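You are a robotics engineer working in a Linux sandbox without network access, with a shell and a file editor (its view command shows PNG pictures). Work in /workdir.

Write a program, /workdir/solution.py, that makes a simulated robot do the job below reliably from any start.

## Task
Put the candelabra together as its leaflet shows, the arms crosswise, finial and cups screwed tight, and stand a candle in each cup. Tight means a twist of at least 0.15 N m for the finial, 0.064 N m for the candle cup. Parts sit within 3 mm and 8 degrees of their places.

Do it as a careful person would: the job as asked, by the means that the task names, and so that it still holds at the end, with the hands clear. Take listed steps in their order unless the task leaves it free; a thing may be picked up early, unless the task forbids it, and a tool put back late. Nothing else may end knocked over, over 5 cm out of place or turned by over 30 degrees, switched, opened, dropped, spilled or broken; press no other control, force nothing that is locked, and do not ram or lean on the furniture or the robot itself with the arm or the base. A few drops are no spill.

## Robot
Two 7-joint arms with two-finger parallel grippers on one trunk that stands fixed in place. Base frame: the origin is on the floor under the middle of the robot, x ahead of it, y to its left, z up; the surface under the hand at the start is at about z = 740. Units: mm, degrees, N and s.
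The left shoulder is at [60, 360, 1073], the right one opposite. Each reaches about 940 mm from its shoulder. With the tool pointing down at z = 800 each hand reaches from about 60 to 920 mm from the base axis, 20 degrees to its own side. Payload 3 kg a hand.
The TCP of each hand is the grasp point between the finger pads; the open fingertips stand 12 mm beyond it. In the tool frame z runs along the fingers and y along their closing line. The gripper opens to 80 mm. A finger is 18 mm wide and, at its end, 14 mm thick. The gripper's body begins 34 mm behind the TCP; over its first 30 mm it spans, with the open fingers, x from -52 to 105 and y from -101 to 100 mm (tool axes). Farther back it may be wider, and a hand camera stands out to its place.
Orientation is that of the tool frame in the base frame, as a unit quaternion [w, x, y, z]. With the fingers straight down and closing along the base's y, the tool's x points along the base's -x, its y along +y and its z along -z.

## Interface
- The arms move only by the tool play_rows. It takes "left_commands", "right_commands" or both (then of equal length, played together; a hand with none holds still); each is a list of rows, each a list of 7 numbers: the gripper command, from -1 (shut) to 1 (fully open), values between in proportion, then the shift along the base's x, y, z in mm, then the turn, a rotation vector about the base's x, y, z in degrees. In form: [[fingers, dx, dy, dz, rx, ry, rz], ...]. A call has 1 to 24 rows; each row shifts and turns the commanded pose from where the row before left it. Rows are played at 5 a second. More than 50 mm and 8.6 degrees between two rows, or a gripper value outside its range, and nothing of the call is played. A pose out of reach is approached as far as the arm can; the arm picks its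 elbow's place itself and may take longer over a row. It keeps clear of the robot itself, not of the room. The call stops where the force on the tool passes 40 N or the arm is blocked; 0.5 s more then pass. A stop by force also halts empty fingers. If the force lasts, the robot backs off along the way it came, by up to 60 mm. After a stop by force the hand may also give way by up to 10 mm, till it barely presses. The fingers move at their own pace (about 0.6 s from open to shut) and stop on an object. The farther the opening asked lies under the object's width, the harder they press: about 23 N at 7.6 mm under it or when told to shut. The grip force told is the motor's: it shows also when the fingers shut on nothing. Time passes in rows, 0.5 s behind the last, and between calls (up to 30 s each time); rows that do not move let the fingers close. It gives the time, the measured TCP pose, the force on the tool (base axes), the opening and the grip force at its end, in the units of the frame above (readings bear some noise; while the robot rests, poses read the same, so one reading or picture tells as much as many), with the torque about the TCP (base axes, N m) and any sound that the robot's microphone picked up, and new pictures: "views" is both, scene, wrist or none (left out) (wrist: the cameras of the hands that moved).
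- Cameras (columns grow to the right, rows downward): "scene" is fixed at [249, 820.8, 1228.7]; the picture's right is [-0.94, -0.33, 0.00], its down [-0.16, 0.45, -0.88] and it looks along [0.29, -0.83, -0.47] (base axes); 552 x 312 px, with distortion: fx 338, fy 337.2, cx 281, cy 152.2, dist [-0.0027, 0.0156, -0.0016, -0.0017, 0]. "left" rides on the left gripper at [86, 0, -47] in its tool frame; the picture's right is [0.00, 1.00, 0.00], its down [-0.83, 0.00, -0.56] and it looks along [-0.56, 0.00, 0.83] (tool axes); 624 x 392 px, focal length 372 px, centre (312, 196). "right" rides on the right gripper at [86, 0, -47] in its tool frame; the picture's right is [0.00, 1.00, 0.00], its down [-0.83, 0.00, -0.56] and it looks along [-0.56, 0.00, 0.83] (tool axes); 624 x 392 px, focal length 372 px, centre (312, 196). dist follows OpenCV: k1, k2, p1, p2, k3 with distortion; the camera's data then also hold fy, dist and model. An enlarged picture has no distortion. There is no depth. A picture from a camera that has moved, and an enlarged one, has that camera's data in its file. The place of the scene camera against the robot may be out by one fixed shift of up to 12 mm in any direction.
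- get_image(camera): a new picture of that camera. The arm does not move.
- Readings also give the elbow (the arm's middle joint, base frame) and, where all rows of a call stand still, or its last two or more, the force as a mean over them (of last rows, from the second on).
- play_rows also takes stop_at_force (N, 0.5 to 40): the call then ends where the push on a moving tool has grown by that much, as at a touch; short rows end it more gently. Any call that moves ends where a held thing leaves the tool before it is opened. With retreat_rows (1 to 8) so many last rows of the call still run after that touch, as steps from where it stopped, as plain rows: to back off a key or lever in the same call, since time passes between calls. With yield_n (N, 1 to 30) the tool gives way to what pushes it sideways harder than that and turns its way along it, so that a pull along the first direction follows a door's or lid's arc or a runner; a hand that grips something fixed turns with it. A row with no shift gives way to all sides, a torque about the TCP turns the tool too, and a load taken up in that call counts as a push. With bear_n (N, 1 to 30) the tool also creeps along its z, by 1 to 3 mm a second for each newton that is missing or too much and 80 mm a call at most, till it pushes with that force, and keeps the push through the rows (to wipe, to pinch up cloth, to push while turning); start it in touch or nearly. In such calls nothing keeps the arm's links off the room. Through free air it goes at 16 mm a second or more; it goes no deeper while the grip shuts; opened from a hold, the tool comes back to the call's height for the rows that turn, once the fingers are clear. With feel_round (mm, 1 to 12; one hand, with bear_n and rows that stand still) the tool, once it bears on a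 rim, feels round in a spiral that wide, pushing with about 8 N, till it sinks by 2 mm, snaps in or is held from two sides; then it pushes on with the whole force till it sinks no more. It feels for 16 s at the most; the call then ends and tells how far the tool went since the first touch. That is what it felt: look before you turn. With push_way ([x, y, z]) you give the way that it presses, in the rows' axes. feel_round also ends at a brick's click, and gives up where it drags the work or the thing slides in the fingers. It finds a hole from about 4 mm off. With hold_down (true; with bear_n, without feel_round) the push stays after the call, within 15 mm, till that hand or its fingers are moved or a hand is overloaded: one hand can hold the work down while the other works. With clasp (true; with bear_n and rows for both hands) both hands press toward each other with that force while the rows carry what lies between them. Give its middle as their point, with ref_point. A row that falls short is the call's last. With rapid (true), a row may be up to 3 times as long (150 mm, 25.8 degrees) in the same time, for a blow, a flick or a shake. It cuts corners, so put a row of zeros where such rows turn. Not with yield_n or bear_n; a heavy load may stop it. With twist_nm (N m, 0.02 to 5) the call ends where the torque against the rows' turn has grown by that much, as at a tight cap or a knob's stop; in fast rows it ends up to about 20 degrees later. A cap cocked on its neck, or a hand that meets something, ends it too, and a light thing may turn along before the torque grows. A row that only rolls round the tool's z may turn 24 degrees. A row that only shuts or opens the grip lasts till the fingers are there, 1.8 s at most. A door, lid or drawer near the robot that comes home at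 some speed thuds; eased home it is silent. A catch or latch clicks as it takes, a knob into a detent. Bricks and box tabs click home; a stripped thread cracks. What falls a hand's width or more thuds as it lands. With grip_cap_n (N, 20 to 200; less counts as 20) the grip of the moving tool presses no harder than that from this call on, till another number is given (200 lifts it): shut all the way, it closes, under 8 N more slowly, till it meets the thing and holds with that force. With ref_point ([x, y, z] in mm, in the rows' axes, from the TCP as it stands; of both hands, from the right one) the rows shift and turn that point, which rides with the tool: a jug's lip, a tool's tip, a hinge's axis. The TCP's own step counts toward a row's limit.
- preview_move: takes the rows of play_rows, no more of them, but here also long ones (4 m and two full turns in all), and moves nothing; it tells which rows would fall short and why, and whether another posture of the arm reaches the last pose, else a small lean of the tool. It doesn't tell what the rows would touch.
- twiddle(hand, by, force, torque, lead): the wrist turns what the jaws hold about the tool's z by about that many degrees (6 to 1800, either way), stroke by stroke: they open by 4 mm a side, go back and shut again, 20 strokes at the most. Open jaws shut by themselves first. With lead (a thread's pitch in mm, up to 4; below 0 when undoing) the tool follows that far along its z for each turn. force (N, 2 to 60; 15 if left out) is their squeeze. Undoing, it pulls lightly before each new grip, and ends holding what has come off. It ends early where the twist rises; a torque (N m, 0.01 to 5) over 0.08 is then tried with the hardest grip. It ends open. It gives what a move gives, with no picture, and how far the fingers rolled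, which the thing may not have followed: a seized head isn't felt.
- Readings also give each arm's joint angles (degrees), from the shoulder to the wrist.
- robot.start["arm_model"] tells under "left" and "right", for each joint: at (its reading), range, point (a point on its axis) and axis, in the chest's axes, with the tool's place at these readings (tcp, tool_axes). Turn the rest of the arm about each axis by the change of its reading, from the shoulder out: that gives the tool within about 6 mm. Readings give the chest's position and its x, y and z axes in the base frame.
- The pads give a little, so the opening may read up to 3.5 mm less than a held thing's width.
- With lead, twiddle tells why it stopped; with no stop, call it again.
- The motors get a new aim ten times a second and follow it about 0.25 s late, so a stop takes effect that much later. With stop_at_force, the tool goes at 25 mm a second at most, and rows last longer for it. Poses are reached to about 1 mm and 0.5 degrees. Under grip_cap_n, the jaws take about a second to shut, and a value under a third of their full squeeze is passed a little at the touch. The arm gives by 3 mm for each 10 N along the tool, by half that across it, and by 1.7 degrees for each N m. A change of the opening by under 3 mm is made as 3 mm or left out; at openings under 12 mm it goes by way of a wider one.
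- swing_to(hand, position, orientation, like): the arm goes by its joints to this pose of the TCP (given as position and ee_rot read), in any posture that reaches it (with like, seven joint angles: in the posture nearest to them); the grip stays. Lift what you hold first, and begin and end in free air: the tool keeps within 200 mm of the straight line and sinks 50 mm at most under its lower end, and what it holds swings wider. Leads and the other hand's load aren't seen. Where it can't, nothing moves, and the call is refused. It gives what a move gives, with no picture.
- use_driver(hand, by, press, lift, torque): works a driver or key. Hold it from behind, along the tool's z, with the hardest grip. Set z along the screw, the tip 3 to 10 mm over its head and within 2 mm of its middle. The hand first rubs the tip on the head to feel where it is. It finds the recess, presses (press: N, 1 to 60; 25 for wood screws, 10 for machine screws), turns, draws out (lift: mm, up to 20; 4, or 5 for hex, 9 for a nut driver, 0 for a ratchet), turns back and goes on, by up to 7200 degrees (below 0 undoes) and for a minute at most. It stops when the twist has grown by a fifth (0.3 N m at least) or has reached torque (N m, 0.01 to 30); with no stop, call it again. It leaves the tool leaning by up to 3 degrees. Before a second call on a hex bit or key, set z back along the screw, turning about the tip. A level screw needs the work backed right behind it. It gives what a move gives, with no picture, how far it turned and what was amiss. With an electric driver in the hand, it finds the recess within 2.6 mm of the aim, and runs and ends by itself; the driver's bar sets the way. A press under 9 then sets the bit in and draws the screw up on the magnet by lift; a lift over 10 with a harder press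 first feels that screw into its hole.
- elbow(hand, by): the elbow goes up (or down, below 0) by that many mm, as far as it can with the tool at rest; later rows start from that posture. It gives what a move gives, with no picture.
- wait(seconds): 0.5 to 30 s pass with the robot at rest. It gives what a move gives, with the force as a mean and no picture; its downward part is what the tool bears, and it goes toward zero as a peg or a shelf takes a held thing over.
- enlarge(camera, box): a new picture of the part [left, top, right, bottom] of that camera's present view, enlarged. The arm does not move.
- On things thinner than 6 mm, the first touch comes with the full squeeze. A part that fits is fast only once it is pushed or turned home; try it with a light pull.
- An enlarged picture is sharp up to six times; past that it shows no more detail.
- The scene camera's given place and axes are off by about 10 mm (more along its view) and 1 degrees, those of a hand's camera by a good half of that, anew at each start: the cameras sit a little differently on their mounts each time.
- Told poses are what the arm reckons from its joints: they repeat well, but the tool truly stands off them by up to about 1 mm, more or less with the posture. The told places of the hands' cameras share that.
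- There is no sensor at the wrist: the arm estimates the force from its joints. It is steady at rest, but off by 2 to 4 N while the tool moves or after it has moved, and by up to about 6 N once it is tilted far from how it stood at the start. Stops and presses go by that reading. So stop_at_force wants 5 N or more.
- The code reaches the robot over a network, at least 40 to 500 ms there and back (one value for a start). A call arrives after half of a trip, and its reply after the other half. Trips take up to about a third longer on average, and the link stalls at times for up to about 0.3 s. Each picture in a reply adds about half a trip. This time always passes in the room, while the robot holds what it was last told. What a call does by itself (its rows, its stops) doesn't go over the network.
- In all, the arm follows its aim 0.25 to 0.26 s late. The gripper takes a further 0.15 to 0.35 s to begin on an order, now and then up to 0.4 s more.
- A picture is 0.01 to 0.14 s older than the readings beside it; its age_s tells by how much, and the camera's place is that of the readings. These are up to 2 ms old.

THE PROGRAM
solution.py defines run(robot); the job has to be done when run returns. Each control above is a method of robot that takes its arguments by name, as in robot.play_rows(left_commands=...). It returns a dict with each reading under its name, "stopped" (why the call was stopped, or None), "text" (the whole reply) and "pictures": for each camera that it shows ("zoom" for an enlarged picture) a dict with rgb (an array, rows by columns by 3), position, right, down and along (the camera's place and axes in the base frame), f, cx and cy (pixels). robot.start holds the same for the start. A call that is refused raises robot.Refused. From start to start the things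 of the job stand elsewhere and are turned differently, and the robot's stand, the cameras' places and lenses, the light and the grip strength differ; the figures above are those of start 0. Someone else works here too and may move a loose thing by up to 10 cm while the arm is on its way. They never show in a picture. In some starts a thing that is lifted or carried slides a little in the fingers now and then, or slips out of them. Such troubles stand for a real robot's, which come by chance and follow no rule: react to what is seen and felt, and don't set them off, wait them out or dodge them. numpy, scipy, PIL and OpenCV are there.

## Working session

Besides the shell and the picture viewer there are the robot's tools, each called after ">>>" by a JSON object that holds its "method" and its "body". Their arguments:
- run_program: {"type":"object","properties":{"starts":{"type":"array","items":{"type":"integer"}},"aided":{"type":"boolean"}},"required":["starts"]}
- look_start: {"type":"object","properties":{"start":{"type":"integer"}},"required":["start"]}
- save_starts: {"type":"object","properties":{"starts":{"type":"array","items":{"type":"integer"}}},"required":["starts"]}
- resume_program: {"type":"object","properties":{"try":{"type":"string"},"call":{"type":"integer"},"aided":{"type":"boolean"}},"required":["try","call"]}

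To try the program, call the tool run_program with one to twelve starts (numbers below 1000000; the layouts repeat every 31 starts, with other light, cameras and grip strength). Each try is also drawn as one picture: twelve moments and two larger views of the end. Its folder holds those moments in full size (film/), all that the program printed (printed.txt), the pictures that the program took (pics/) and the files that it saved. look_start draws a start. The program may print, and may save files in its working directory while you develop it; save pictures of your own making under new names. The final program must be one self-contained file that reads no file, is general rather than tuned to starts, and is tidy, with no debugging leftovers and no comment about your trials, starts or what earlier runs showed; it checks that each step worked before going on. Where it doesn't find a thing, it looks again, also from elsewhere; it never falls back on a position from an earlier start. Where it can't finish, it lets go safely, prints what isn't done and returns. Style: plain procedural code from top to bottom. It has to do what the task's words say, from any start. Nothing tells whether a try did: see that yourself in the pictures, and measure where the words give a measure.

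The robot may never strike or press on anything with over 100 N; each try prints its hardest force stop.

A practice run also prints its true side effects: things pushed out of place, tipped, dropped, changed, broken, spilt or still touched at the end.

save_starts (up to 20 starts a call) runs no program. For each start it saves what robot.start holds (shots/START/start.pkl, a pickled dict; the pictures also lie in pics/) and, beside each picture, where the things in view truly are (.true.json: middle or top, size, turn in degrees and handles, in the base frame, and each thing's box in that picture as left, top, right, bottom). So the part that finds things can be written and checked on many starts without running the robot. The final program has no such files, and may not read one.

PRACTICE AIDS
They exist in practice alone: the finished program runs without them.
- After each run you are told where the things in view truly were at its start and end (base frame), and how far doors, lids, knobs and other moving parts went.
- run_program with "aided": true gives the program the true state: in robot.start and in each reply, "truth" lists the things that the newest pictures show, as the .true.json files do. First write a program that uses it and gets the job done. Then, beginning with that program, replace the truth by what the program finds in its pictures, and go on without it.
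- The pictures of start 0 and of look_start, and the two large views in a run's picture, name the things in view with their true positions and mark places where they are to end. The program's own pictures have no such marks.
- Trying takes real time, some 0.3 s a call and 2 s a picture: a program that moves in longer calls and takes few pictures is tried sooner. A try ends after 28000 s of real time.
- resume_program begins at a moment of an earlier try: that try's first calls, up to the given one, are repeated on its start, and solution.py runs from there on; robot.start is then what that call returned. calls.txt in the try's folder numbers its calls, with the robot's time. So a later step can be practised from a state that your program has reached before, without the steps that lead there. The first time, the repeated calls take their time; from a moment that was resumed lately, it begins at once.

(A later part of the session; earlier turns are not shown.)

```bash
cd /workdir; cat src/h_act.py dev/z_dev.py dev/lg.sh dev/sub.py
```

```text
# ---------------------------------------------------------------- taking and setting down

def pick(hand, thing, grasp, opening):
    """Takes a thing from the table, after a close look at it, and lifts it a little."""
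    kind, before, planned = thing["kind"], thing["pose"], grasp
    state["failed"].append(planned)
    travel(hand, backed(grasp, HOVER), opening)
    if not confirm([look(hand)], thing, table_slack(kind, before)):
        thing["lost"] = True
        if not thing["fixed"]:
            forget(thing)
        raise Setback(f"the {kind} is not where it was seen")
    grasp = thing["pose"] @ inverse(before) @ grasp
    if np.linalg.norm(grasp[:3, 3] - planned[:3, 3]) > 6:
        raise Setback(f"the {kind} has moved")
    settle(hand, backed(grasp, HOVER - 10))
    if feel(hand, (HOVER - 10) * grasp[:3, 2], 4) > 2.5:
        raise Setback(f"the hand met something on its way to the {kind}")
    tool = measured(hand)
    width = set_fingers(hand, 0)
    trace("width", kind, hand, width, reading(hand, "gripper_force"), tool_angles(hand, tool))
    if not -5.5 < width - GRASP[kind][0] < 2.5:
        raise Setback(f"the fingers missed the {kind}")
    state["failed"].pop()
    grip = inverse(tool) @ thing["pose"]
    along = grip[:3, 2] @ -grip[:3, 3]
    thing["grip"] = shifted(grip, [0, -(grip[1, 3] + along * grip[1, 2]), 0])
    state["held"][hand] = thing
    glide(hand, shifted(state["aim"][hand], UP * 30), 10)


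def let_go(hand, opening):
    """Opens the fingers and draws the hand back along them."""
    state["held"].pop(hand, None)
    set_fingers(hand, opening)
    glide(hand, backed(state["aim"][hand], HOVER), 15)


def set_down(hand, thing, pose, opening):
    """Lowers the held thing till it touches the table at that pose, and lets go."""
    travel(hand, shifted(pose @ inverse(thing["grip"]), UP * 62))
    confirm_grip([look(hand)], thing)
    glide(hand, shifted(pose @ inverse(thing["grip"]), UP * 60))
    left = feel(hand, -UP * 48, 5)
    left = left + 12 if left > 2.5 else feel(hand, -UP * 15, 1.5, 6) - 3
    trace("set down", thing["kind"], left)
    if left > 16:
        raise Setback(f"something is in the way of the {thing['kind']}")
    update(thing, grounded(thing["kind"], shifted(pose, (measured(hand) @ thing["grip"] - pose)[:3, 3])))
    let_go(hand, opening)


def shift(thing, site):
    """Brings a thing to a better place on the table."""
    plan = plan_shift(thing, site)
    if plan is None:
        raise Setback(f"there is no way to take the {thing['kind']}")
    hand, grasp, opening, pose = plan
    trace("shift", thing["kind"], hand, thing["pose"], pose)
    pick(hand, thing, grasp, opening)
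    set_down(hand, thing, pose, opening)


def fetch(kind, hands):
    """Takes a part of that kind from above, after bringing it in or standing it up if need be."""
    site = things_of("post")[0]["pose"]
    for _ in range(4):
        parts = [thing for thing in things_of(kind) if not thing["fixed"]]
        if not parts:
            raise Setback(f"the {kind} is not found")
        parts.sort(key=lambda thing: np.linalg.norm(thing["pose"][:2, 3] - site[:2, 3]))
        for thing in parts:
            for hand, grasp, opening in good_grasps(thing, (0,), hands) if tilt(thing["pose"]) < 20 else ():
                pick(hand, thing, grasp, opening)
                return hand, thing
        shift(parts[0], site)
    raise Setback(f"the {kind} can't be taken from above")


# ---------------------------------------------------------------- putting parts on

# For each threaded part: how high it rests on its stud before it is turned, the twist that
# ends the turning (N m), and the last turn and the push down that make sure of it.
THREAD = {"finial": (6.0, 0.2, 10.0, 2.5), "cup": (3.0, 0.14, 4.0, 0.0)}
PITCH = 1.0
PROBES = [(0, 0), (1.6, 0), (-1.6, 0), (0, 1.6), (0, -1.6), (3.2, 0), (-3.2, 0)]


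def turning_room(hand, kind, target, without):
    """The widest range of yaws, as (highest, lowest), through which the open hand can turn over a part at the target."""
    point = apply(target, UP * GRASP[kind][1])
    about = heading(point - SHOULDER[hand]) + WRIST_MIDDLE[hand]
    yaws = about + np.arange(-155.0, 156.0, 5)
    poses = np.array([make_pose(point, tool_axes(yaw)) for yaw in yaws])
    free = strain(hand, poses) < 0.9
    if kind != "finial":
        free &= clearance(hand, poses, GRASP[kind][0] + 21, obstacles(without)) > 5
    labels, count = ndimage.label(free)
    if not count:
        return 0.0, 0.0
    widest = yaws[labels == np.argmax(np.bincount(labels)[1:]) + 1]
    return widest[-1], widest[0]


def placing_poses(hand, kind, grip, target):
    """The tool poses in reach that hold a part at the target, the handiest first."""
    yaws = (0, 180) if kind in SPAN else range(0, 360, 10)
    poses = np.array([target @ make_pose(0, turn(UP * yaw)) @ inverse(grip) for yaw in yaws])
    angles = np.array([tool_angles(hand, pose)[0] for pose in poses])
    effort = np.maximum(strain(hand, poses), strain(hand, np.array([shifted(pose, UP * 100) for pose in poses])))
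    cost = 8 * effort + np.abs(angles - tool_angles(hand, state["aim"][hand])[0]) / 90
    if kind in ("cup", "candle"):
        inward = heading(things_of("post")[0]["pose"][:3, 3] - target[:3, 3])
        cost += np.abs(wrap(angles - inward)) / 20 - clearance(hand, poses, GRASP[kind][0] + 14, obstacles())
    return [poses[i] for i in np.argsort(cost) if effort[i] < 1.1]


def able_hands(kind, target):
    """The hands that can put a part on at the target, and turn it there if it has a thread."""
    grip = inverse(make_pose(UP * GRASP[kind][1], tool_axes(0)))
    hands = [hand for hand in HANDS if placing_poses(hand, kind, grip, target)
             and (kind not in THREAD or np.subtract(*turning_room(hand, kind, target, ())) >= 35)]
    if not hands:
        raise Setback(f"the place of the {kind} is out of reach")
    return hands


def aim_at(hand, thing, base, offset, entry):
    """Looks at the base and the held thing from two sides. Returns the tool pose that seats the thing."""
    poses = placing_poses(hand, thing["kind"], thing["grip"], base["pose"] @ offset)
    if not poses:
        raise Setback(f"the place of the {thing['kind']} is out of reach")
    tool, views = poses[0], []
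    spin = heading((inverse(base["pose"] @ offset) @ tool @ thing["grip"])[:3, 0])
    sides = [lifted_clear(hand, shifted(tool, UP * (entry + 35) + 65 * side * tool[:3, 1]), reading(hand, "grip_width"))
             for side in (1, -1)]
    for pose in sorted(sides, key=lambda pose: np.linalg.norm(pose[:3, 3] - state["aim"][hand][:3, 3])):
        travel(hand, pose if strain(hand, pose[None])[0] < 1.1 else shifted(tool, UP * (entry + 70)))
        views.append(look(hand))
    confirm_grip(views[-1:], thing)
    keep("aim", views)
    confirm_stack(views)
    if base["kind"] != "post":
        confirm(views, base, [0.5, 0.5, 0.2, 0, 0, 1.0 * (base["kind"] in SPAN)])
    return base["pose"] @ offset @ make_pose(0, turn(UP * spin)) @ inverse(thing["grip"])


def put_on(hand, thing, base, offset):
    """Lowers the held thing over its post or stud, or into its cup, feeling for the way in."""
    kind = thing["kind"]
    entry = HEIGHT[base["kind"]] - offset[2, 3]
    seated = aim_at(hand, thing, base, offset, entry)
    travel(hand, shifted(seated, UP * (entry + 22)))
    thing.update(pose=base["pose"] @ offset, on=base, place=offset, fixed=True)
    lowest = THREAD[kind][0] - 1 if kind in THREAD else -1.0
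    if base["kind"] == "post":
        lowest = max(lowest, base["pose"][2, 3] + HEIGHT["post"] - 31 - seated[2, 3])
    for probe in PROBES:
        goal = shifted(seated, seated[:3, :2] @ probe)
        if probe == PROBES[0]:
            glide(hand, shifted(goal, UP * (entry + 16)))
            above = entry + 16
        settle(hand, shifted(goal, UP * above))
        left = feel(hand, UP * (lowest - above), 1.2 if kind in ("cup", "candle") else 2.0, 6)
        if left > 3.0:
            depth = thing["grip"][2, 3]
            confirm_grip([look(hand)], thing)
            left -= thing["grip"][2, 3] - depth
            lowest += thing["grip"][2, 3] - depth
        trace("put on", kind, probe, "left", left, "above seat", lowest + left, reading(hand, "ft_force"))
        if left <= 3.0:
            return
        above = measured(hand)[2, 3] - seated[2, 3] + 5
        glide(hand, shifted(state["aim"][hand], UP * 5), 5)
    feel(hand, UP * (entry + 22 - above), 5)
    thing.update(on=None, fixed=False)
    raise Setback(f"the {kind} does not go on")


def screw(hand, thing, axis):
    """Turns a part that sits on its stud till it is tight. axis is a point on the stud's axis."""
    kind = thing["kind"]
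    rest, twist, last_turn, push = THREAD[kind]
    highest, lowest = turning_room(hand, kind, thing["pose"], (thing,))
    height, turned, stops = thing["pose"][2, 3] + GRASP[kind][1] + rest, thing.get("turned", 0.0), 0
    needed = 360 * rest / PITCH
    trace("screw", kind, hand, highest, lowest)
    while stops < (1 if turned > 0.75 * needed else 3):
        if turned > 1.7 * needed or highest - lowest < 25:
            raise Setback(f"the {kind} does not get tight")
        state["opening"][hand] = GRASP[kind][0] + 12
        glide(hand, make_pose([*axis[:2], height - min(turned, needed) / 360 * PITCH], tool_axes(highest)))
        reply = note(state["robot"].twiddle(hand=hand, by=float(highest - lowest), lead=PITCH, torque=twist))
        state["aim"][hand] = measured(hand)
        thing["turned"] = turned = turned + reply["fingers rolled"]
        stops = stops + 1 if reply["stopped"] else 0
        if reply["stopped"]:
            trace("   twiddle", turned, reply["stopped"], tool_angles(hand, measured(hand)))
            if "twist" not in reply["stopped"] and "too hard" not in reply["stopped"]:
                raise Setback(f"turning the {kind}: {reply['stopped']}")
    glide(hand, make_pose(state["aim"][hand][:3, 3], tool_axes((highest + lowest) / 2)))
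    set_fingers(hand, 0)
    start = shifted(state["aim"][hand], -UP * push)
    play(hand, [start] + [nudged(start, np.array([0, 0, 0, 0, 0, -angle]), np.zeros(3)) for angle in np.arange(1, last_turn + 1)])
    trace("   snug", reading(hand, "ft_torque"), reading(hand, "ft_force"))
    thing["tight"] = True


def covered(view, thing):
    """Whether a thing that isn't brass hides the brass that it sits on."""
    points = apply(thing["pose"], ring(7.0, 5.0 if thing["kind"] == "bead" else 28.0))
    return np.mean(brassiness(sample(view["rgb"], project(view, camera_pose(view), points)[None])) > 0.2) < 0.3


def height_over_seat(view, thing):
    """How far above its seat a part sits, or None if the view doesn't show it there."""
    if thing["kind"] in MATERIAL:
        return 0.0 if covered(view, thing) else None
    seat = thing["on"]["pose"] @ thing["place"]
    guesses = [shifted(seat, UP * rise) for rise in range(0, 70 if thing["on"]["kind"] == "post" else 1, 8)]
    pose = best_fit([view], thing, guesses, [0.2, 0.2, 5, 0, 0, 4 * (thing["kind"] in SPAN)], (8,))
    return None if pose is None else pose[2, 3] - seat[2, 3]


def inspect(hand, thing):
    """Looks at a part that was put on, from a second side if need be. Returns its height over its seat."""
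    for attempt in range(3):
        if attempt or np.linalg.norm(state["aim"][hand][:2, 3] - thing["pose"][:2, 3]) > 10:
            yaw = heading(thing["pose"][:3, 3] - SHOULDER[hand]) + WRIST_MIDDLE[hand] + 70 * (attempt - 1)
            travel(hand, lifted_clear(hand, make_pose(thing["pose"][:3, 3] + UP * 120, tool_axes(yaw)), 60), 60)
        view = look(hand)
        keep("seat", [view])
        base, thing["on"] = thing["on"], None
        try:
            confirm_stack([view])
        finally:
            thing.update(on=base, pose=base["pose"] @ thing["place"])
        rise = height_over_seat(view, thing)
        trace("seated", thing["kind"], rise)
        if rise is not None and rise < 2.5 + (thing["kind"] in THREAD and not thing.get("tight")) * 7:
            break
    if rise is None:
        forget(thing)
        raise Setback(f"the {thing['kind']} is not in its place")
    return rise


def mount(kind, base, offset):
    """Puts a part of that kind in its place on the base, and checks it. Returns the part."""
    target = base["pose"] @ offset
    thing = next((part for part in things_of(kind) if part.get("on") is base and np.allclose(part["place"], offset)), None)
    if thing is not None and thing.get("done"):
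        return thing
    hands = able_hands(kind, target) if thing is None else [min(HANDS, key=lambda hand: -SIDE[hand] * target[1, 3])]
    if thing is None:
        hand, thing = fetch(kind, hands)
        put_on(hand, thing, base, offset)
        axis = (measured(hand) @ thing["grip"])[:3, 3]
        state["held"].pop(hand)
        set_fingers(hand, GRASP[kind][0] + 12)
    else:
        hand = hands[0]
        inspect(hand, thing)
        axis = thing["pose"][:3, 3]
        if kind in THREAD and not thing.get("tight"):
            hand = max(HANDS, key=lambda hand: np.subtract(*turning_room(hand, kind, thing["pose"], (thing,))))
            grasp = make_pose(axis + UP * (GRASP[kind][1] + THREAD[kind][0]), tool_axes(np.mean(turning_room(hand, kind, thing["pose"], (thing,)))))
            travel(hand, backed(grasp, HOVER), GRASP[kind][0] + 14)
            if feel(hand, -UP * HOVER, 4) > 2.5:
                raise Setback(f"the hand met something on its way to the {kind}")
    if kind in THREAD and not thing.get("tight"):
        checkpoint("screw")
        screw(hand, thing, axis)
    let_go(hand, GRASP[kind][0] + 12)
    if inspect(hand, thing) > 2.5:
        raise Setback(f"the {kind} sits too high")
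    thing["done"] = True
    return thing


# ================================================================ development only
import pickle, traceback
DEV={'j':open('joints.txt','w'),'n':0,'log':open('log.txt','w'),'k':0}
def fmt(a):
    if isinstance(a,np.ndarray) and a.shape==(4,4):
        return '<%.1f,%.1f,%.1f y%.1f t%.1f>'%(*a[:3,3],heading(a[:3,0]) if tilt(a)<45 or tilt(a)>135 else heading(a[:3,2]),tilt(a))
    if isinstance(a,np.ndarray): return str(a.round(1).tolist())
    if isinstance(a,(float,np.floating)): return '%.2f'%a
    return str(a)
def trace(*a):
    print('#%d t%.0f'%(DEV['n'],state['reply']['time_s']),*map(fmt,a),file=DEV['log'],flush=True)
def slim(): return {k:v for k,v in state.items() if k not in('robot','reply')}
def checkpoint(name):
    pickle.dump(slim(),open('cp_%d.pkl'%DEV['n'],'wb'));trace('CHECKPOINT',name);truth_line()
def keep(name,views):
    if name=='aim':
        T=DEV.get('truth') or [];trace('   truth',*['%s%s y%d'%(t['name'][-6:],[int(v) for v in t['centre']],t['yaw']) for t in T if 'foot' in t['name'] or ('arm' in t['name'] and t['centre'][2]>790)])
    pickle.dump((slim(),[dict(v,rgb=v['rgb'].astype('f2')) for v in views]),open('%s_%d.pkl'%(name,DEV['n']),'wb'))
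def truth_line(r=60):
    T=DEV.get('truth')
    if T and things_of('post'):
        p=things_of('post')[0]['pose'][:2,3]
        trace('  truth',*['%s%s y%d t%d z%s'%(t['name'][-6:],[int(v) for v in t['centre'][:2]],t['yaw'],t['tilt'],t['foot_top_z'][0]) for t in T if np.hypot(*(t['centre'][:2]-p))<110 and (t['foot_top_z'][0]>745 or 'foot' in t['name'])])
class Spy:
    def __init__(s,r): s.r=r;s.start=r.start;s.Refused=r.Refused
    def __getattr__(s,name):
        def f(**k):
            r=getattr(s.r,name)(**k);DEV['n']+=1
            if name not in('get_image','wait'):
                for h in HANDS:
                    if k.get('hand')==h or h+'_commands' in k:
                        w,x,y,z=r[h+'_ee_rot'];P=make_pose(r[h+'_position'],Rotation.from_quat([x,y,z,w]).as_matrix())
                        _print(DEV['n'],name[:5],h[0],'%.0f'%r['time_s'],fmt(P[:3,3]),fmt(tool_angles(h,P)),'e',np.round(r[h+'_elbow']).astype(int).tolist(),'j',np.round(r[h+'_joint angles']).astype(int).tolist(),'F',r[h+'_ft_force'],r[h+'_ft_torque'][2],'w',r[h+'_grip_width'],file=DEV['j'],flush=True)
            if r.get('truth'):DEV['truth']=r['truth']
            extra=[l for l in r['text'].split('\n') if l and not l.startswith(('left_','right_','chest','time_s','left joints','right joints','stops so'))]
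            if extra and name in('play_rows','wait','swing_to') : trace('   reply',[l[:260] for l in extra])
            return r
        return f
_print=print
def print(*a,**k):
    _print(*a,**k)
    if 'file' not in k: trace('PRINT',*a)
_run=run
def resume(robot,path,n):
    state.update(pickle.load(open(path,'rb')));state.update(robot=Spy(robot),reply=robot.start);DEV['n']=n
def run(robot):
    try: experiment(robot) if 'experiment' in globals() else _run(Spy(robot))
    except Exception: traceback.print_exc()
#!/bin/bash
# lg.sh RUN [from] [to]: compact log
awk -v a=${2:-0} -v b=${3:-99999} '{n=substr($1,2)+0; if(n>=a&&n<=b) print}' /workdir/runs/$1/log.txt | grep -vE "elbow|   fit (post|long arm|short arm) (0\.[789]|1\.0)|  truth a foot.*cover" | sed -E "s/\(. the force on the tool changed.*//; s/hand\): the force on the tool changed.*/force/" | cut -c1-${W:-150}
def sub(p,*pairs):
    s=open(p).read()
    for a,b in zip(pairs[::2],pairs[1::2]):
        assert a in s,(p,a)
        s=s.replace(a,b)
    open(p,'w').write(s)
def cut(p,a,b,new):
    s=open(p).read();i=s.index(a);j=s.index(b,i) if b else len(s)
    open(p,'w').write(s[:i]+new+s[j:])
```

```bash
cd /workdir; W=170 dev/lg.sh 025_start3 551 1000 | head -120
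```

```text
#551 t1308    fit cup 1.00 [0.1, -0.0, -0.4] <575.2,-122.6,859.0 y85.9 t0.0>
#551 t1308 seated cup -0.45
#551 t1308 CHECKPOINT cup
#555 t1312    fit candle 0.58 [0.4, 1.4, 0.0] <463.2,-271.7,740.0 y0.0 t0.0>
#558 t1319 width candle right 34.30 29.80 [80.2, 0.2, 0.0]
#566 t1330    grip candle [0.86, 0.86, 0.61, 0.56] [-0.0, -0.0, -0.4] free 0.91 [0.0, 0.0, -0.4] 0.92
#566 t1330    truth a foot[580, -59, 812] y-95 ng arm[580, -59, 808] y-4 rt arm[580, -59, 857] y86
#566 t1330    fit cup 0.74 [0.1, 0.0, 0.1] <680.2,-66.1,809.2 y-4.3 t0.0>
#572 t1336    reply ["stopped in row 18 (right force
#574 t1341    grip candle [0.0, 0.0, 0.0, 0.0] [0.0, 0.0, 0.0] free 0.00 [0.0, 0.0, 0.0] 0.23
#574 t1341 put on candle (0, 0) left 24.30 above seat 23.30 [-1.6, 0.9, 0.3]
#579 t1346    reply ["stopped in row 6 (right force
#581 t1348    grip candle [0.0, 0.0, 0.0, 0.0] [0.0, 0.0, 0.0] free 0.00 [0.0, 0.0, 0.0] 0.39
#581 t1348 put on candle (1.6, 0) left 26.77 above seat 25.77 [-0.5, 1.0, 0.6]
#586 t1353    reply ["stopped in row 24 (right force
#588 t1360    grip candle [0.0, 0.0, 0.0, 0.0] [0.0, 0.0, 0.0] free 0.00 [0.0, 0.0, 0.0] 0.30
#588 t1360 put on candle (-1.6, 0) left 4.07 above seat 3.07 [0.7, 0.2, 1.5]
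#593 t1364    reply ["stopped in row 8 (right force
#595 t1367    grip candle [0.0, 0.0, 0.0, 0.0] [0.0, 0.0, 0.0] free 0.00 [0.0, 0.0, 0.0] 0.13
#595 t1367 put on candle (0, 1.6) left 3.57 above seat 2.57 [-0.7, 2.8, 2.2]
#600 t1371    reply ["stopped in row 8 (right force
#602 t1375    grip candle [0.0, 0.0, 0.0, 0.0] [0.0, 0.0, 0.0] free 0.00 [0.0, 0.0, 0.0] 0.23
#602 t1375 put on candle (0, -1.6) left 3.97 above seat 2.97 [-1.6, -2.8, 1.8]
#607 t1379    reply ["stopped in row 9 (right force
#607 t1381 put on candle (3.2, 0) left 2.97 above seat 1.97 [-0.9, 1.3, 2.4]
#612 t1386 seated candle 0.00
#615 t1390    fit candle 0.62 [-0.5, 0.3, 0.0] <605.6,-319.5,740.0 y0.0 t0.0>
#620 t1398 width candle right 34.40 30.10 [179.8, 0.2, -0.2]
#629 t1412    grip candle [0.64, 0.64, 0.26, 0.24] [0.0, -0.1, 0.2] free 0.81 [0.5, -0.2, -1.2] 2.80
#629 t1412    truth a foot[584, -58, 812] y-96 ng arm[585, -58, 808] y-5 rt arm[585, -58, 857] y85
#629 t1412    fit cup 0.98 [-0.1, -0.0, 0.1] <484.6,-49.2,809.2 y-5.0 t0.0>
#634 t1422    reply ["stopped in row 9 (right force
#636 t1426    grip candle [0.0, 0.0, 0.0, 0.0] [0.0, 0.0, 0.0] free 0.00 [0.0, 0.0, 0.0] 0.01
#636 t1426 put on candle (0, 0) left 4.20 above seat 3.20 [-1.1, 0.6, 1.5]
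#641 t1430    reply ["stopped in row 7 (right force
#643 t1433    grip candle [0.0, 0.0, 0.0, 0.0] [0.0, 0.0, 0.0] free 0.00 [0.0, 0.0, 0.0] 0.35
#643 t1433 put on candle (1.6, 0) left 3.99 above seat 2.99 [7.7, -0.3, 0.0]
#648 t1437    reply ["stopped in row 8 (right force
#650 t1440    grip candle [0.0, 0.0, 0.0, 0.0] [0.0, 0.0, 0.0] free 0.00 [0.0, 0.0, 0.0] 0.71
#650 t1440 put on candle (-1.6, 0) left 4.19 above seat 3.19 [0.0, 0.0, 2.2]
#655 t1444    reply ["stopped in row 7 (right force
#657 t1448    grip candle [0.0, 0.0, 0.0, 0.0] [0.0, 0.0, 0.0] free 0.00 [0.0, 0.0, 0.0] 0.41
#657 t1448 put on candle (0, 1.6) left 4.59 above seat 3.59 [-1.6, -4.3, 1.6]
#662 t1452    reply ["stopped in row 7 (right force
#664 t1455    grip candle [0.0, 0.0, 0.0, 0.0] [0.0, 0.0, 0.0] free 0.00 [0.0, 0.0, 0.0] 0.12
#664 t1455 put on candle (0, -1.6) left 3.99 above seat 2.99 [2.0, 4.9, -0.9]
#669 t1459    reply ["stopped in row 8 (right force
#671 t1462    grip candle [0.0, 0.0, 0.0, 0.0] [0.0, 0.0, 0.0] free 0.00 [0.0, 0.0, 0.0] 0.38
#671 t1462 put on candle (3.2, 0) left 4.69 above seat 3.69 [3.8, 0.5, 2.2]
#676 t1466    reply ["stopped in row 4 (right force
#678 t1469    grip candle [0.0, 0.0, 0.0, 0.0] [0.0, 0.0, 0.0] free 0.00 [0.0, 0.0, 0.0] 0.69
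#678 t1469 put on candle (-3.2, 0) left 6.49 above seat 5.49 [-1.4, 1.0, 0.4]
#680 t1473 PRINT setback: the candle does not go on
#690 t1486    grip candle [0.89, 0.46, 0.55, 0.33] [0.1, 0.1, -0.1] free 0.88 [0.5, 1.3, -2.4] 1.16
#693 t1490    reply ["stopped in row 10 (right force
#693 t1492 set down candle 0.60
#698 t1498    fit candle 0.65 [-0.2, -0.3, 0.0] <401.1,-120.0,740.0 y-109.8 t0.0>
#703 t1507 width candle right 34.20 30.40 [69.8, -0.2, -0.0]
#711 t1518    grip candle [0.76, 0.76, 0.35, 0.34] [0.0, -0.1, 0.4] free 0.84 [0.1, -0.2, 0.1] 0.98
#711 t1518    truth a foot[585, -60, 812] y-96 ng arm[585, -60, 808] y-6 rt arm[585, -60, 857] y84
#711 t1518    fit cup 0.97 [-0.1, -0.0, 0.1] <484.9,-49.7,809.3 y-5.8 t0.0>
#716 t1527    reply ["stopped in row 12 (right force
#718 t1531    grip candle [0.0, 0.0, 0.0, 0.0] [0.0, 0.0, 0.0] free 0.00 [0.0, 0.0, 0.0] 0.11
#718 t1531 put on candle (0, 0) left 4.20 above seat 3.20 [1.6, 0.5, -0.8]
#723 t1535    reply ["stopped in row 6 (right force
#725 t1538    grip candle [0.0, 0.0, 0.0, 0.0] [0.0, 0.0, 0.0] free 0.00 [0.0, 0.0, 0.0] 0.51
#725 t1538 put on candle (1.6, 0) left 5.76 above seat 4.76 [-0.1, -0.2, 1.3]
#730 t1542    reply ["stopped in row 9 (right force
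#732 t1546    grip candle [0.0, 0.0, 0.0, 0.0] [0.0, 0.0, 0.0] free 0.00 [0.0, 0.0, 0.0] 0.07
#732 t1546 put on candle (-1.6, 0) left 4.16 above seat 3.16 [-1.1, -0.2, 2.6]
#737 t1550    reply ["stopped in row 7 (right force
#739 t1553    grip candle [0.0, 0.0, 0.0, 0.0] [0.0, 0.0, 0.0] free 0.00 [0.0, 0.0, 0.0] 0.37
#739 t1553 put on candle (0, 1.6) left 4.06 above seat 3.06 [0.3, -3.8, 1.8]
#744 t1557    reply ["stopped in row 7 (right force
#746 t1560    grip candle [0.0, 0.0, 0.0, 0.0] [0.0, 0.0, 0.0] free 0.00 [0.0, 0.0, 0.0] 0.48
#746 t1560 put on candle (0, -1.6) left 3.96 above seat 2.96 [0.9, 3.8, 0.5]
#751 t1564    reply ["stopped in row 8 (right force
#753 t1568    grip candle [0.0, 0.0, 0.0, 0.0] [0.0, 0.0, 0.0] free 0.00 [0.0, 0.0, 0.0] 0.51
#753 t1568 put on candle (3.2, 0) left 4.06 above seat 3.06 [0.0, -1.3, 2.9]
#758 t1572    reply ["stopped in row 7 (right force
#760 t1575    grip candle [0.0, 0.0, 0.0, 0.0] [0.0, 0.0, 0.0] free 0.00 [0.0, 0.0, 0.0] 0.65
#760 t1575 put on candle (-3.2, 0) left 4.56 above seat 3.56 [-8.4, 2.5, 3.2]
#762 t1578 PRINT setback: the candle does not go on
#772 t1592    grip candle [0.68, 0.41, 0.49, 0.28] [0.1, 0.1, 0.1] free 0.77 [0.3, 1.0, -1.7] 0.88
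#775 t1596    reply ["stopped in row 10 (right force
#775 t1598 set down candle 0.30
#780 t1604    fit candle 0.62 [-0.7, -0.7, 0.0] <422.7,39.1,740.0 y-109.6 t0.0>
#785 t1612 width candle right 34.70 30.00 [70.0, -0.1, 0.3]
#793 t1623    grip candle [0.83, 0.83, 0.58, 0.39] [0.0, 0.0, -0.4] free 0.88 [2.0, -0.7, -3.0] 0.68
#793 t1623    truth a foot[587, -63, 812] y-97 ng arm[587, -63, 808] y-7 rt arm[587, -63, 857] y83
#793 t1623    fit cup 0.96 [-0.1, -0.0, -0.0] <487.2,-51.3,809.3 y-7.0 t0.0>
#800 t1635    reply ["stopped in row 10 (right force
#802 t1639    grip candle [0.0, 0.0, 0.0, 0.0] [0.0, 0.0, 0.0] free 0.00 [0.0, 0.0, 0.0] 0.24
#802 t1639 put on candle (0, 0) left 3.60 above seat 2.60 [-1.7, -1.1, 0.5]
#807 t1643    reply ["stopped in row 8 (right force
#809 t1646    grip candle [0.0, 0.0, 0.0, 0.0] [0.0, 0.0, 0.0] free 0.00 [0.0, 0.0, 0.0] 0.50
#809 t1646 put on candle (1.6, 0) left 3.44 above seat 2.44 [4.1, -1.8, -0.2]
#814 t1650    reply ["stopped in row 6 (right force
#816 t1653    grip candle [0.0, 0.0, 0.0, 0.0] [0.0, 0.0, 0.0] free 0.00 [0.0, 0.0, 0.0] 0.24
#816 t1653 put on candle (-1.6, 0) left 3.04 above seat 2.04 [-2.1, 1.8, 0.9]
#821 t1657    reply ["stopped in row 7 (right force
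#823 t1660    grip candle [0.0, 0.0, 0.0, 0.0] [0.0, 0.0, 0.0] free 0.00 [0.0, 0.0, 0.0] 0.04
#823 t1660 put on candle (0, 1.6) left 4.24 above seat 3.24 [-2.2, -0.5, 1.2]
#828 t1664    reply ["stopped in row 8 (right force
#830 t1668    grip candle [0.0, 0.0, 0.0, 0.0] [0.0, 0.0, 0.0] free 0.00 [0.0, 0.0, 0.0] 0.30
#830 t1668 put on candle (0, -1.6) left 3.04 above seat 2.04 [1.3, 3.9, -0.7]
#835 t1672    reply ["stopped in row 8 (right force
#837 t1675    grip candle [0.0, 0.0, 0.0, 0.0] [0.0, 0.0, 0.0] free 0.00 [0.0, 0.0, 0.0] 0.10
#837 t1675 put on candle (3.2, 0) left 3.14 above seat 2.14 [0.8, 0.5, 2.2]
#840 t1677    reply ["stopped in row 7 (right force
#842 t1680    grip candle [0.0, 0.0, 0.0, 0.0] [0.0, 0.0, 0.0] free 0.00 [0.0, 0.0, 0.0] 0.19
#842 t1680 put on candle (-3.2, 0) left 4.04 above seat 3.04 [-1.0, 0.5, 0.8]
#844 t1684 PRINT setback: the candle does not go on
#854 t1697    grip candle [0.96, 0.98, 0.49, 0.31] [0.1, 0.0, 0.0] free 0.98 [0.2, 0.4, -0.8] 0.70
#857 t1701    reply ["stopped in row 10 (right force
#857 t1704 set down candle 0.50
#862 t1709    fit candle 0.68 [-1.5, -4.5, 0.0] <379.5,-83.8,740.0 y-109.6 t0.0>
#867 t1718 width candle right 34.40 30.10 [69.6, -0.1, 0.1]
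#875 t1728    grip candle [0.0, 0.0, 0.0, 0.37] [-0.0, 0.1, -17.1] free 0.67 [-0.1, 2.2, -17.3] 2.87
#875 t1728    truth a foot[584, -65, 812] y-99 ng arm[585, -65, 808] y-8 rt arm[585, -65, 857] y82
```

```bash
cd /workdir; W=150 dev/lg.sh 025_start5 0 2000 | grep -E "PRINT|put on|seated|snug|CHECK|shift|site|gone|found|width" | head -120
```

```text
#59 t75 site <550.0,60.0,740.0 y0.0 t0.0>
#59 t75 shift post right <719.2,-6.2,740.0 y-35.4 t0.0> <550.0,60.0,740.0 y-0.0 t0.0>
#70 t103 width post right 9.90 41.10 [52.7, -0.2, 0.1]
#120 t175 CHECKPOINT site
#135 t198 width bell cover left 24.50 41.00 [-90.0, 0.2, 0.0]
#150 t224 put on bell cover (0, 0) left -0.96 above seat 53.10 [-1.6, -0.7, -1.0]
#155 t229 seated bell cover -0.96
#155 t229 CHECKPOINT bell cover
#164 t243 width long arm left 24.80 41.20 [-121.6, 0.3, -0.0]
#179 t268 put on long arm (0, 0) left 1.36 above seat 46.00 [-1.7, -2.2, -1.4]
#184 t272 seated long arm 1.23
#184 t272 CHECKPOINT long arm
#197 t294 width bead right 34.70 40.70 [90.2, 0.1, -0.1]
#211 t317 put on bead (0, 0) left -0.65 above seat 16.90 [0.4, -0.5, 0.4]
#216 t322 seated bead 0.00
#216 t322 CHECKPOINT bead
#228 t342 width short arm left 24.80 41.20 [-144.4, -0.3, -0.1]
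#243 t365 put on short arm (0, 0) left 1.10 above seat 0.10 [-0.3, 0.1, 1.5]
#248 t370 seated short arm 0.57
#248 t370 CHECKPOINT short arm
#256 t383 width collar left 30.10 41.60 [-89.8, 0.2, -0.0]
#268 t402 put on collar (0, 0) left 1.50 above seat 0.50 [-0.9, -1.2, 3.1]
#273 t406 seated collar 0.22
#273 t406 CHECKPOINT collar
#273 t406 shift finial left <634.6,138.0,754.9 y73.8 t92.2> <640.0,200.0,740.0 y-104.0 t0.0>
#281 t420 width finial left 26.00 40.60 [-106.4, 29.5, 2.3]
#299 t454 width finial left 26.00 41.10 [70.0, -0.3, -0.1]
#316 t477 put on finial (0, 0) left 7.09 above seat 12.70 [-1.1, -1.3, -1.2]
#323 t484 put on finial (1.6, 0) left 8.10 above seat 13.63 [-1.9, -1.1, 0.0]
#330 t491 put on finial (-1.6, 0) left 8.14 above seat 13.63 [-2.3, -1.5, -0.7]
#337 t498 put on finial (0, 1.6) left 7.46 above seat 12.93 [-1.6, -2.1, 0.1]
#344 t505 put on finial (0, -1.6) left 6.96 above seat 12.33 [-2.9, -1.8, 0.8]
#351 t512 put on finial (3.2, 0) left 8.13 above seat 13.73 [-1.3, -0.3, -0.3]
#358 t519 put on finial (-3.2, 0) left 7.40 above seat 13.03 [-2.2, -0.9, 1.3]
#360 t522 PRINT setback: the finial does not go on
#383 t556 width finial left 26.00 40.70 [-69.6, -0.1, -0.3]
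#397 t575 put on finial (0, 0) left 1.60 above seat 6.60 [-0.8, -0.7, -4.2]
#398 t576 CHECKPOINT screw
#424 t745    snug [0.14, -0.18, 0.56] [-3.0, -1.8, 3.9]
#428 t749 seated finial -0.09
#428 t749 CHECKPOINT finial
#444 t773 width cup right 41.90 41.00 [90.3, -0.0, -0.2]
#457 t794 put on cup (0, 0) left 0.01 above seat 2.01 [-1.7, -0.6, 1.3]
#458 t795 CHECKPOINT screw
#481 t930    snug [0.21, -0.03, 0.58] [-3.1, -5.9, 1.1]
#485 t934 seated cup -0.36
#485 t934 CHECKPOINT cup
#496 t951 width cup right 41.90 40.50 [160.3, 0.2, 0.0]
#512 t976 put on cup (0, 0) left 0.61 above seat 2.61 [-0.2, -0.3, 0.2]
#513 t978 CHECKPOINT screw
#534 t1103    snug [0.1, 0.1, 0.74] [1.0, 2.6, 0.0]
#538 t1107 seated cup -0.25
#538 t1107 CHECKPOINT cup
#547 t1122 width cup right 42.80 41.40 [-0.1, 0.0, -0.1]
#562 t1146 put on cup (0, 0) left 0.20 above seat 2.20 [-0.6, -0.4, 2.6]
#563 t1147 CHECKPOINT screw
#585 t1276    snug [0.02, -0.16, 0.48] [1.3, -1.0, 0.9]
#589 t1280 seated cup 0.10
#589 t1280 CHECKPOINT cup
#600 t1298 width cup right 42.80 41.10 [80.0, -0.0, 0.2]
#615 t1322 put on cup (0, 0) left 0.30 above seat 2.30 [-0.4, -0.5, 1.3]
#616 t1323 CHECKPOINT screw
#637 t1447    snug [0.29, -0.24, 0.53] [-5.4, 0.5, 2.4]
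#641 t1452 seated cup -0.34
#641 t1452 CHECKPOINT cup
#649 t1464 width candle right 34.10 41.00 [79.9, -0.2, -0.0]
#667 t1492 put on candle (0, 0) left 3.30 above seat 2.30 [-0.7, 0.8, 1.4]
#674 t1500 put on candle (1.6, 0) left 4.50 above seat 3.50 [-5.9, -0.6, 2.9]
#681 t1507 put on candle (-1.6, 0) left 4.30 above seat 3.30 [-0.6, -0.8, 1.2]
#688 t1515 put on candle (0, 1.6) left 3.60 above seat 2.60 [-1.5, 2.4, 1.0]
#695 t1522 put on candle (0, -1.6) left 4.10 above seat 3.10 [0.0, -4.8, 1.6]
#702 t1530 put on candle (3.2, 0) left 3.70 above seat 2.70 [-7.0, 0.9, 3.4]
#709 t1537 put on candle (-3.2, 0) left 4.10 above seat 3.10 [-0.4, -1.5, 1.3]
#711 t1541 PRINT setback: the candle does not go on
#735 t1580 width candle right 34.10 41.40 [70.0, -0.1, -0.1]
#751 t1605 put on candle (0, 0) left 3.40 above seat 2.40 [-1.9, 0.3, 2.2]
#758 t1613 put on candle (1.6, 0) left 3.36 above seat 2.36 [-9.2, 0.2, 6.6]
#763 t1619 put on candle (-1.6, 0) left 3.66 above seat 2.66 [-1.9, 0.8, 1.7]
#770 t1626 put on candle (0, 1.6) left 4.26 above seat 3.26 [-2.0, 0.8, 1.3]
#777 t1634 put on candle (0, -1.6) left 3.66 above seat 2.66 [-0.2, -1.0, 2.5]
#784 t1642 put on candle (3.2, 0) left 4.46 above seat 3.46 [-4.2, -2.0, 3.9]
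#789 t1649 put on candle (-3.2, 0) left 2.76 above seat 1.76 [0.0, -2.2, 1.6]
#794 t1653 seated candle 0.00
#803 t1668 width candle right 34.10 40.80 [170.0, 0.1, -0.1]
#822 t1699 put on candle (0, 0) left 3.90 above seat 2.90 [-0.3, -0.4, 1.3]
#829 t1707 put on candle (1.6, 0) left 3.75 above seat 2.75 [1.5, -1.9, 2.7]
#836 t1714 put on candle (-1.6, 0) left 4.45 above seat 3.45 [-1.9, -1.6, 3.2]
#843 t1722 put on candle (0, 1.6) left 3.35 above seat 2.35 [0.4, -2.8, 1.9]
#850 t1730 put on candle (0, -1.6) left 3.75 above seat 2.75 [0.4, 2.8, 0.5]
#857 t1737 put on candle (3.2, 0) left 4.15 above seat 3.15 [0.5, -0.6, 4.4]
#864 t1744 put on candle (-3.2, 0) left 7.35 above seat 6.35 [-2.5, -0.6, 1.8]
#866 t1748 PRINT setback: the candle does not go on
#889 t1783 width candle right 34.10 40.80 [70.0, -0.2, -0.1]
#905 t1808 put on candle (0, 0) left 4.90 above seat 3.90 [0.7, -0.7, 2.4]
#912 t1816 put on candle (1.6, 0) left 3.74 above seat 2.74 [1.8, -0.7, 2.7]
#919 t1823 put on candle (-1.6, 0) left 4.74 above seat 3.74 [-0.6, -0.5, 1.6]
#926 t1831 put on candle (0, 1.6) left 4.34 above seat 3.34 [2.2, -4.8, 4.2]
#933 t1838 put on candle (0, -1.6) left 3.44 above seat 2.44 [0.4, 2.5, 0.0]
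#940 t1846 put on candle (3.2, 0) left 4.14 above seat 3.14 [0.3, 0.0, 1.8]
#947 t1853 put on candle (-3.2, 0) left 6.04 above seat 5.04 [-1.9, -0.2, 1.1]
#949 t1856 PRINT setback: the candle does not go on
#972 t1891 width candle right 34.40 41.10 [69.8, 0.1, 0.1]
#985 t1914 put on candle (0, 0) left -0.20 above seat -1.20 [-1.0, -0.6, 0.0]
#990 t1919 seated candle 0.00
#1001 t1937 width candle right 34.10 41.00 [-9.8, -0.1, 0.2]
#1010 t1950 PRINT setback: the foot is not where it was
#1133 t2161 PRINT setback: the candle is not where it was seen
#1140 t2173    found candle <237.5,-38.8,757.6 y82.2 t78.0> 0.11 {'candle': 1}
#1237 t2321    gone candle <237.5,-38.8,757.6 y82.2 t78.0>
#1237 t2321    found candle <657.5,134.4,740.0 y0.0 t0.0> 3.58 {'candle': 1}
#1246 t2362 width candle left 34.10 40.60 [49.9, -0.1, -0.2]
#1254 t2374 PRINT setback: the foot is not where it was
#1376 t2583 width candle left 34.10 40.80 [-90.3, 0.1, -0.1]
#1385 t2594 PRINT setback: the foot is not where it was
#1508 t2804 width candle left 34.10 41.00 [-90.0, -0.3, -0.2]
#1517 t2816 PRINT setback: the foot is not where it was
#1637 t3020 width candle left 34.40 41.20 [-89.7, -0.2, -0.1]
#1646 t3032 PRINT setback: the foot is not where it was
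#1768 t3242 width candle left 34.10 41.30 [-90.0, -0.2, -0.1]
#1777 t3254 PRINT setback: the foot is not where it was
```

```bash
cd /workdir; awk '{n=substr($1,2)+0; if(n>=972&&n<=1135) print}' runs/025_start5/log.txt | grep -v elbow | cut -c1-200 | head -50; echo ------; W=170 dev/lg.sh 025_start3 875 1200 | grep -vE "reply|grip candle \[0.0, 0.0, 0.0, 0.0" | head -60; ls runs/025_start5 | head -80 | tr '\n' ' '
```

```text
#972 t1891 width candle right 34.40 41.10 [69.8, 0.1, 0.1]
#979 t1901    grip candle [0.89, 0.89, 0.89, 0.69] [-0.0, 0.2, -5.6] free 1.00 [-10.3, -0.7, 6.0] 1.95
#979 t1901    truth a foot[547, 60, 812] y-13 ng arm[547, 60, 808] y168 rt arm[547, 60, 857] y78
#979 t1901    fit post 0.93 [0.3, -2.4, 0.0] <546.4,59.9,740.0 y-11.5 t0.0>
#979 t1901    fit long arm 1.00 [0.0, 0.0, 0.0] <546.5,60.0,796.6 y-11.6 t0.0>
#979 t1901    fit short arm 0.68 [0.0, 0.0, 0.0] <546.4,59.6,846.6 y77.7 t0.0>
#979 t1901    fit post 0.87 [0.2, -0.1, 0.0] <546.5,59.9,740.0 y-11.5 t0.0>
#979 t1901    fit cup 0.97 [-1.0, 0.3, 0.4] <446.9,80.5,810.9 y-11.6 t0.0>
#985 t1914 put on candle (0, 0) left -0.20 above seat -1.20 [-1.0, -0.6, 0.0]
#990 t1919    fit post 0.69 [-1.6, 0.9, 0.0] <544.9,60.8,740.0 y-11.1 t0.0>
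#990 t1919    fit long arm 0.41 none None
#990 t1919    fit short arm 0.39 none None
#990 t1919    fit post 0.60 [-1.7, 0.3, 0.0] <543.2,61.1,740.0 y-11.1 t0.0>
#990 t1919 seated candle 0.00
#996 t1928    fit candle 0.99 [0.8, -0.6, 0.0] <779.3,-389.3,740.0 y0.0 t0.0>
#1001 t1937 width candle right 34.10 41.00 [-9.8, -0.1, 0.2]
#1010 t1950    grip candle [0.73, 0.73, 0.21, 0.22] [-0.0, -0.1, 0.4] free 0.78 [-0.5, -1.5, -1.0] 3.69
#1010 t1950    truth a foot[547, 60, 812] y-13 ng arm[547, 60, 808] y168 rt arm[547, 60, 857] y78
#1010 t1950    fit post 0.29 none None
#1010 t1950 PRINT setback: the foot is not where it was
#1017 t1960    fit post 0.00 none None
#1018 t1960    reply ['heard: thud, thud']
#1077 t2047    fit post 0.06 none None
#1122 t2125    fit post 0.06 none None
#1125 t2149    grip candle [0.04, 0.07, 0.06, 0.04] [-0.0, -0.0, -4.8] free 0.07 [-1.2, 1.4, -9.5] 4.50
#1128 t2156 set down candle -3.20
#1133 t2161    fit candle 0.02 none None
#1133 t2161 PRINT setback: the candle is not where it was seen
------
#875 t1728    grip candle [0.0, 0.0, 0.0, 0.37] [-0.0, 0.1, -17.1] free 0.67 [-0.1, 2.2, -17.3] 2.87
#875 t1728    truth a foot[584, -65, 812] y-99 ng arm[585, -65, 808] y-8 rt arm[585, -65, 857] y82
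#875 t1728    fit cup 0.98 [-0.6, 0.2, -0.2] <484.2,-50.2,809.1 y-8.4 t0.0>
#882 t1741 put on candle (0, 0) left 9.00 above seat 8.00 [-0.3, 0.9, -0.2]
#889 t1749 put on candle (1.6, 0) left 5.96 above seat 4.96 [-0.9, 3.7, -0.3]
#896 t1755 put on candle (-1.6, 0) left 9.56 above seat 8.56 [-0.2, 0.4, 0.5]
#901 t1760 put on candle (0, 1.6) left 9.36 above seat 8.36 [-0.5, 0.4, 0.3]
#908 t1768 put on candle (0, -1.6) left 8.86 above seat 7.86 [0.6, 1.5, 1.1]
#913 t1775 put on candle (3.2, 0) left -0.44 above seat -1.44 [0.3, -1.0, 1.1]
#918 t1780    fit post 0.67 [-1.9, 0.0, 0.0] <582.9,-64.5,740.0 y-8.6 t0.0>
#918 t1780    fit short arm 0.37 none None
#918 t1780    fit long arm 0.65 [0.0, 0.0, 0.0] <582.6,-65.0,795.1 y-8.4 t0.0>
#918 t1780    fit post 0.56 [4.4, -0.6, 0.0] <587.3,-65.1,740.0 y-8.6 t0.0>
#918 t1780 seated candle 0.00
#924 t1787    fit candle 0.74 [-0.6, 0.6, 0.0] <409.4,-336.8,740.0 y0.0 t0.0>
#929 t1796 width candle right 34.70 30.20 [-10.0, 0.1, -0.1]
#937 t1806    grip candle [0.79, 0.3, 0.43, 0.28] [-0.1, -0.1, 1.6] free 0.71 [3.1, -6.0, -9.5] 6.13
#937 t1806    truth a foot[584, -65, 812] y-99 ng arm[585, -65, 808] y-8 rt arm[585, -65, 857] y82
#937 t1806    fit post 0.32 none None
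#937 t1806 PRINT setback: the foot is not where it was
#944 t1816    fit post 0.00 none None
#1003 t1899    fit post 0.04 none None
#1048 t1977    fit post 0.06 none None
#1051 t2004    grip candle [0.09, 0.08, 0.11, 0.05] [0.0, 0.0, -1.5] free 0.11 [-0.8, 1.7, -4.2] 5.20
#1054 t2011 set down candle -3.10
#1059 t2016    fit candle 0.10 none None
#1059 t2016 PRINT setback: the candle is not where it was seen
#1066 t2028    fit post 0.00 none None
#1066 t2028    found {'candle': 1}
#1120 t2102    fit post 0.04 none None
#1120 t2102    found candle <663.4,-19.5,758.0 y121.7 t88.7> 2.47 {'candle': 1}
#1165 t2184    fit post 0.05 none None
#1168 t2210    fit candle 0.58 [0.6, 1.0, 0.0] <558.7,-449.5,740.0 y0.0 t0.0>
#1173 t2218 width candle right 34.30 30.20 [90.0, -0.2, 0.1]
#1183 t2232    grip candle [0.68, 0.37, 0.35, 0.33] [-0.0, -0.1, 0.6] free 0.72 [1.1, -3.1, -3.4] 2.43
#1183 t2232    truth a foot[584, -65, 812] y-99 ng arm[585, -65, 808] y-8 rt arm[585, -65, 857] y82
#1183 t2232    fit post 0.32 none None
#1183 t2232 PRINT setback: the foot is not where it was
#1190 t2242    fit post 0.05 none None
aim_1010.pkl aim_1254.pkl aim_1385.pkl aim_143.pkl aim_1517.pkl aim_1646.pkl aim_172.pkl aim_1777.pkl aim_204.pkl aim_236.pkl aim_263.pkl aim_308.pkl aim_391.pkl aim_453.pkl aim_506.pkl aim_556.pkl aim_609.pkl aim_658.pkl aim_742.pkl aim_813.pkl aim_896.pkl aim_979.pkl calls.txt cp_120.pkl cp_155.pkl cp_184.pkl cp_216.pkl cp_248.pkl cp_273.pkl cp_398.pkl cp_428.pkl cp_458.pkl cp_485.pkl cp_513.pkl cp_538.pkl cp_563.pkl cp_589.pkl cp_616.pkl cp_641.pkl film film.png joints.txt log.txt pics printed.txt seat_155.pkl seat_184.pkl seat_216.pkl seat_248.pkl seat_273.pkl seat_428.pkl seat_485.pkl seat_538.pkl seat_589.pkl seat_641.pkl seat_794.pkl seat_990.pkl solution.py 
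```

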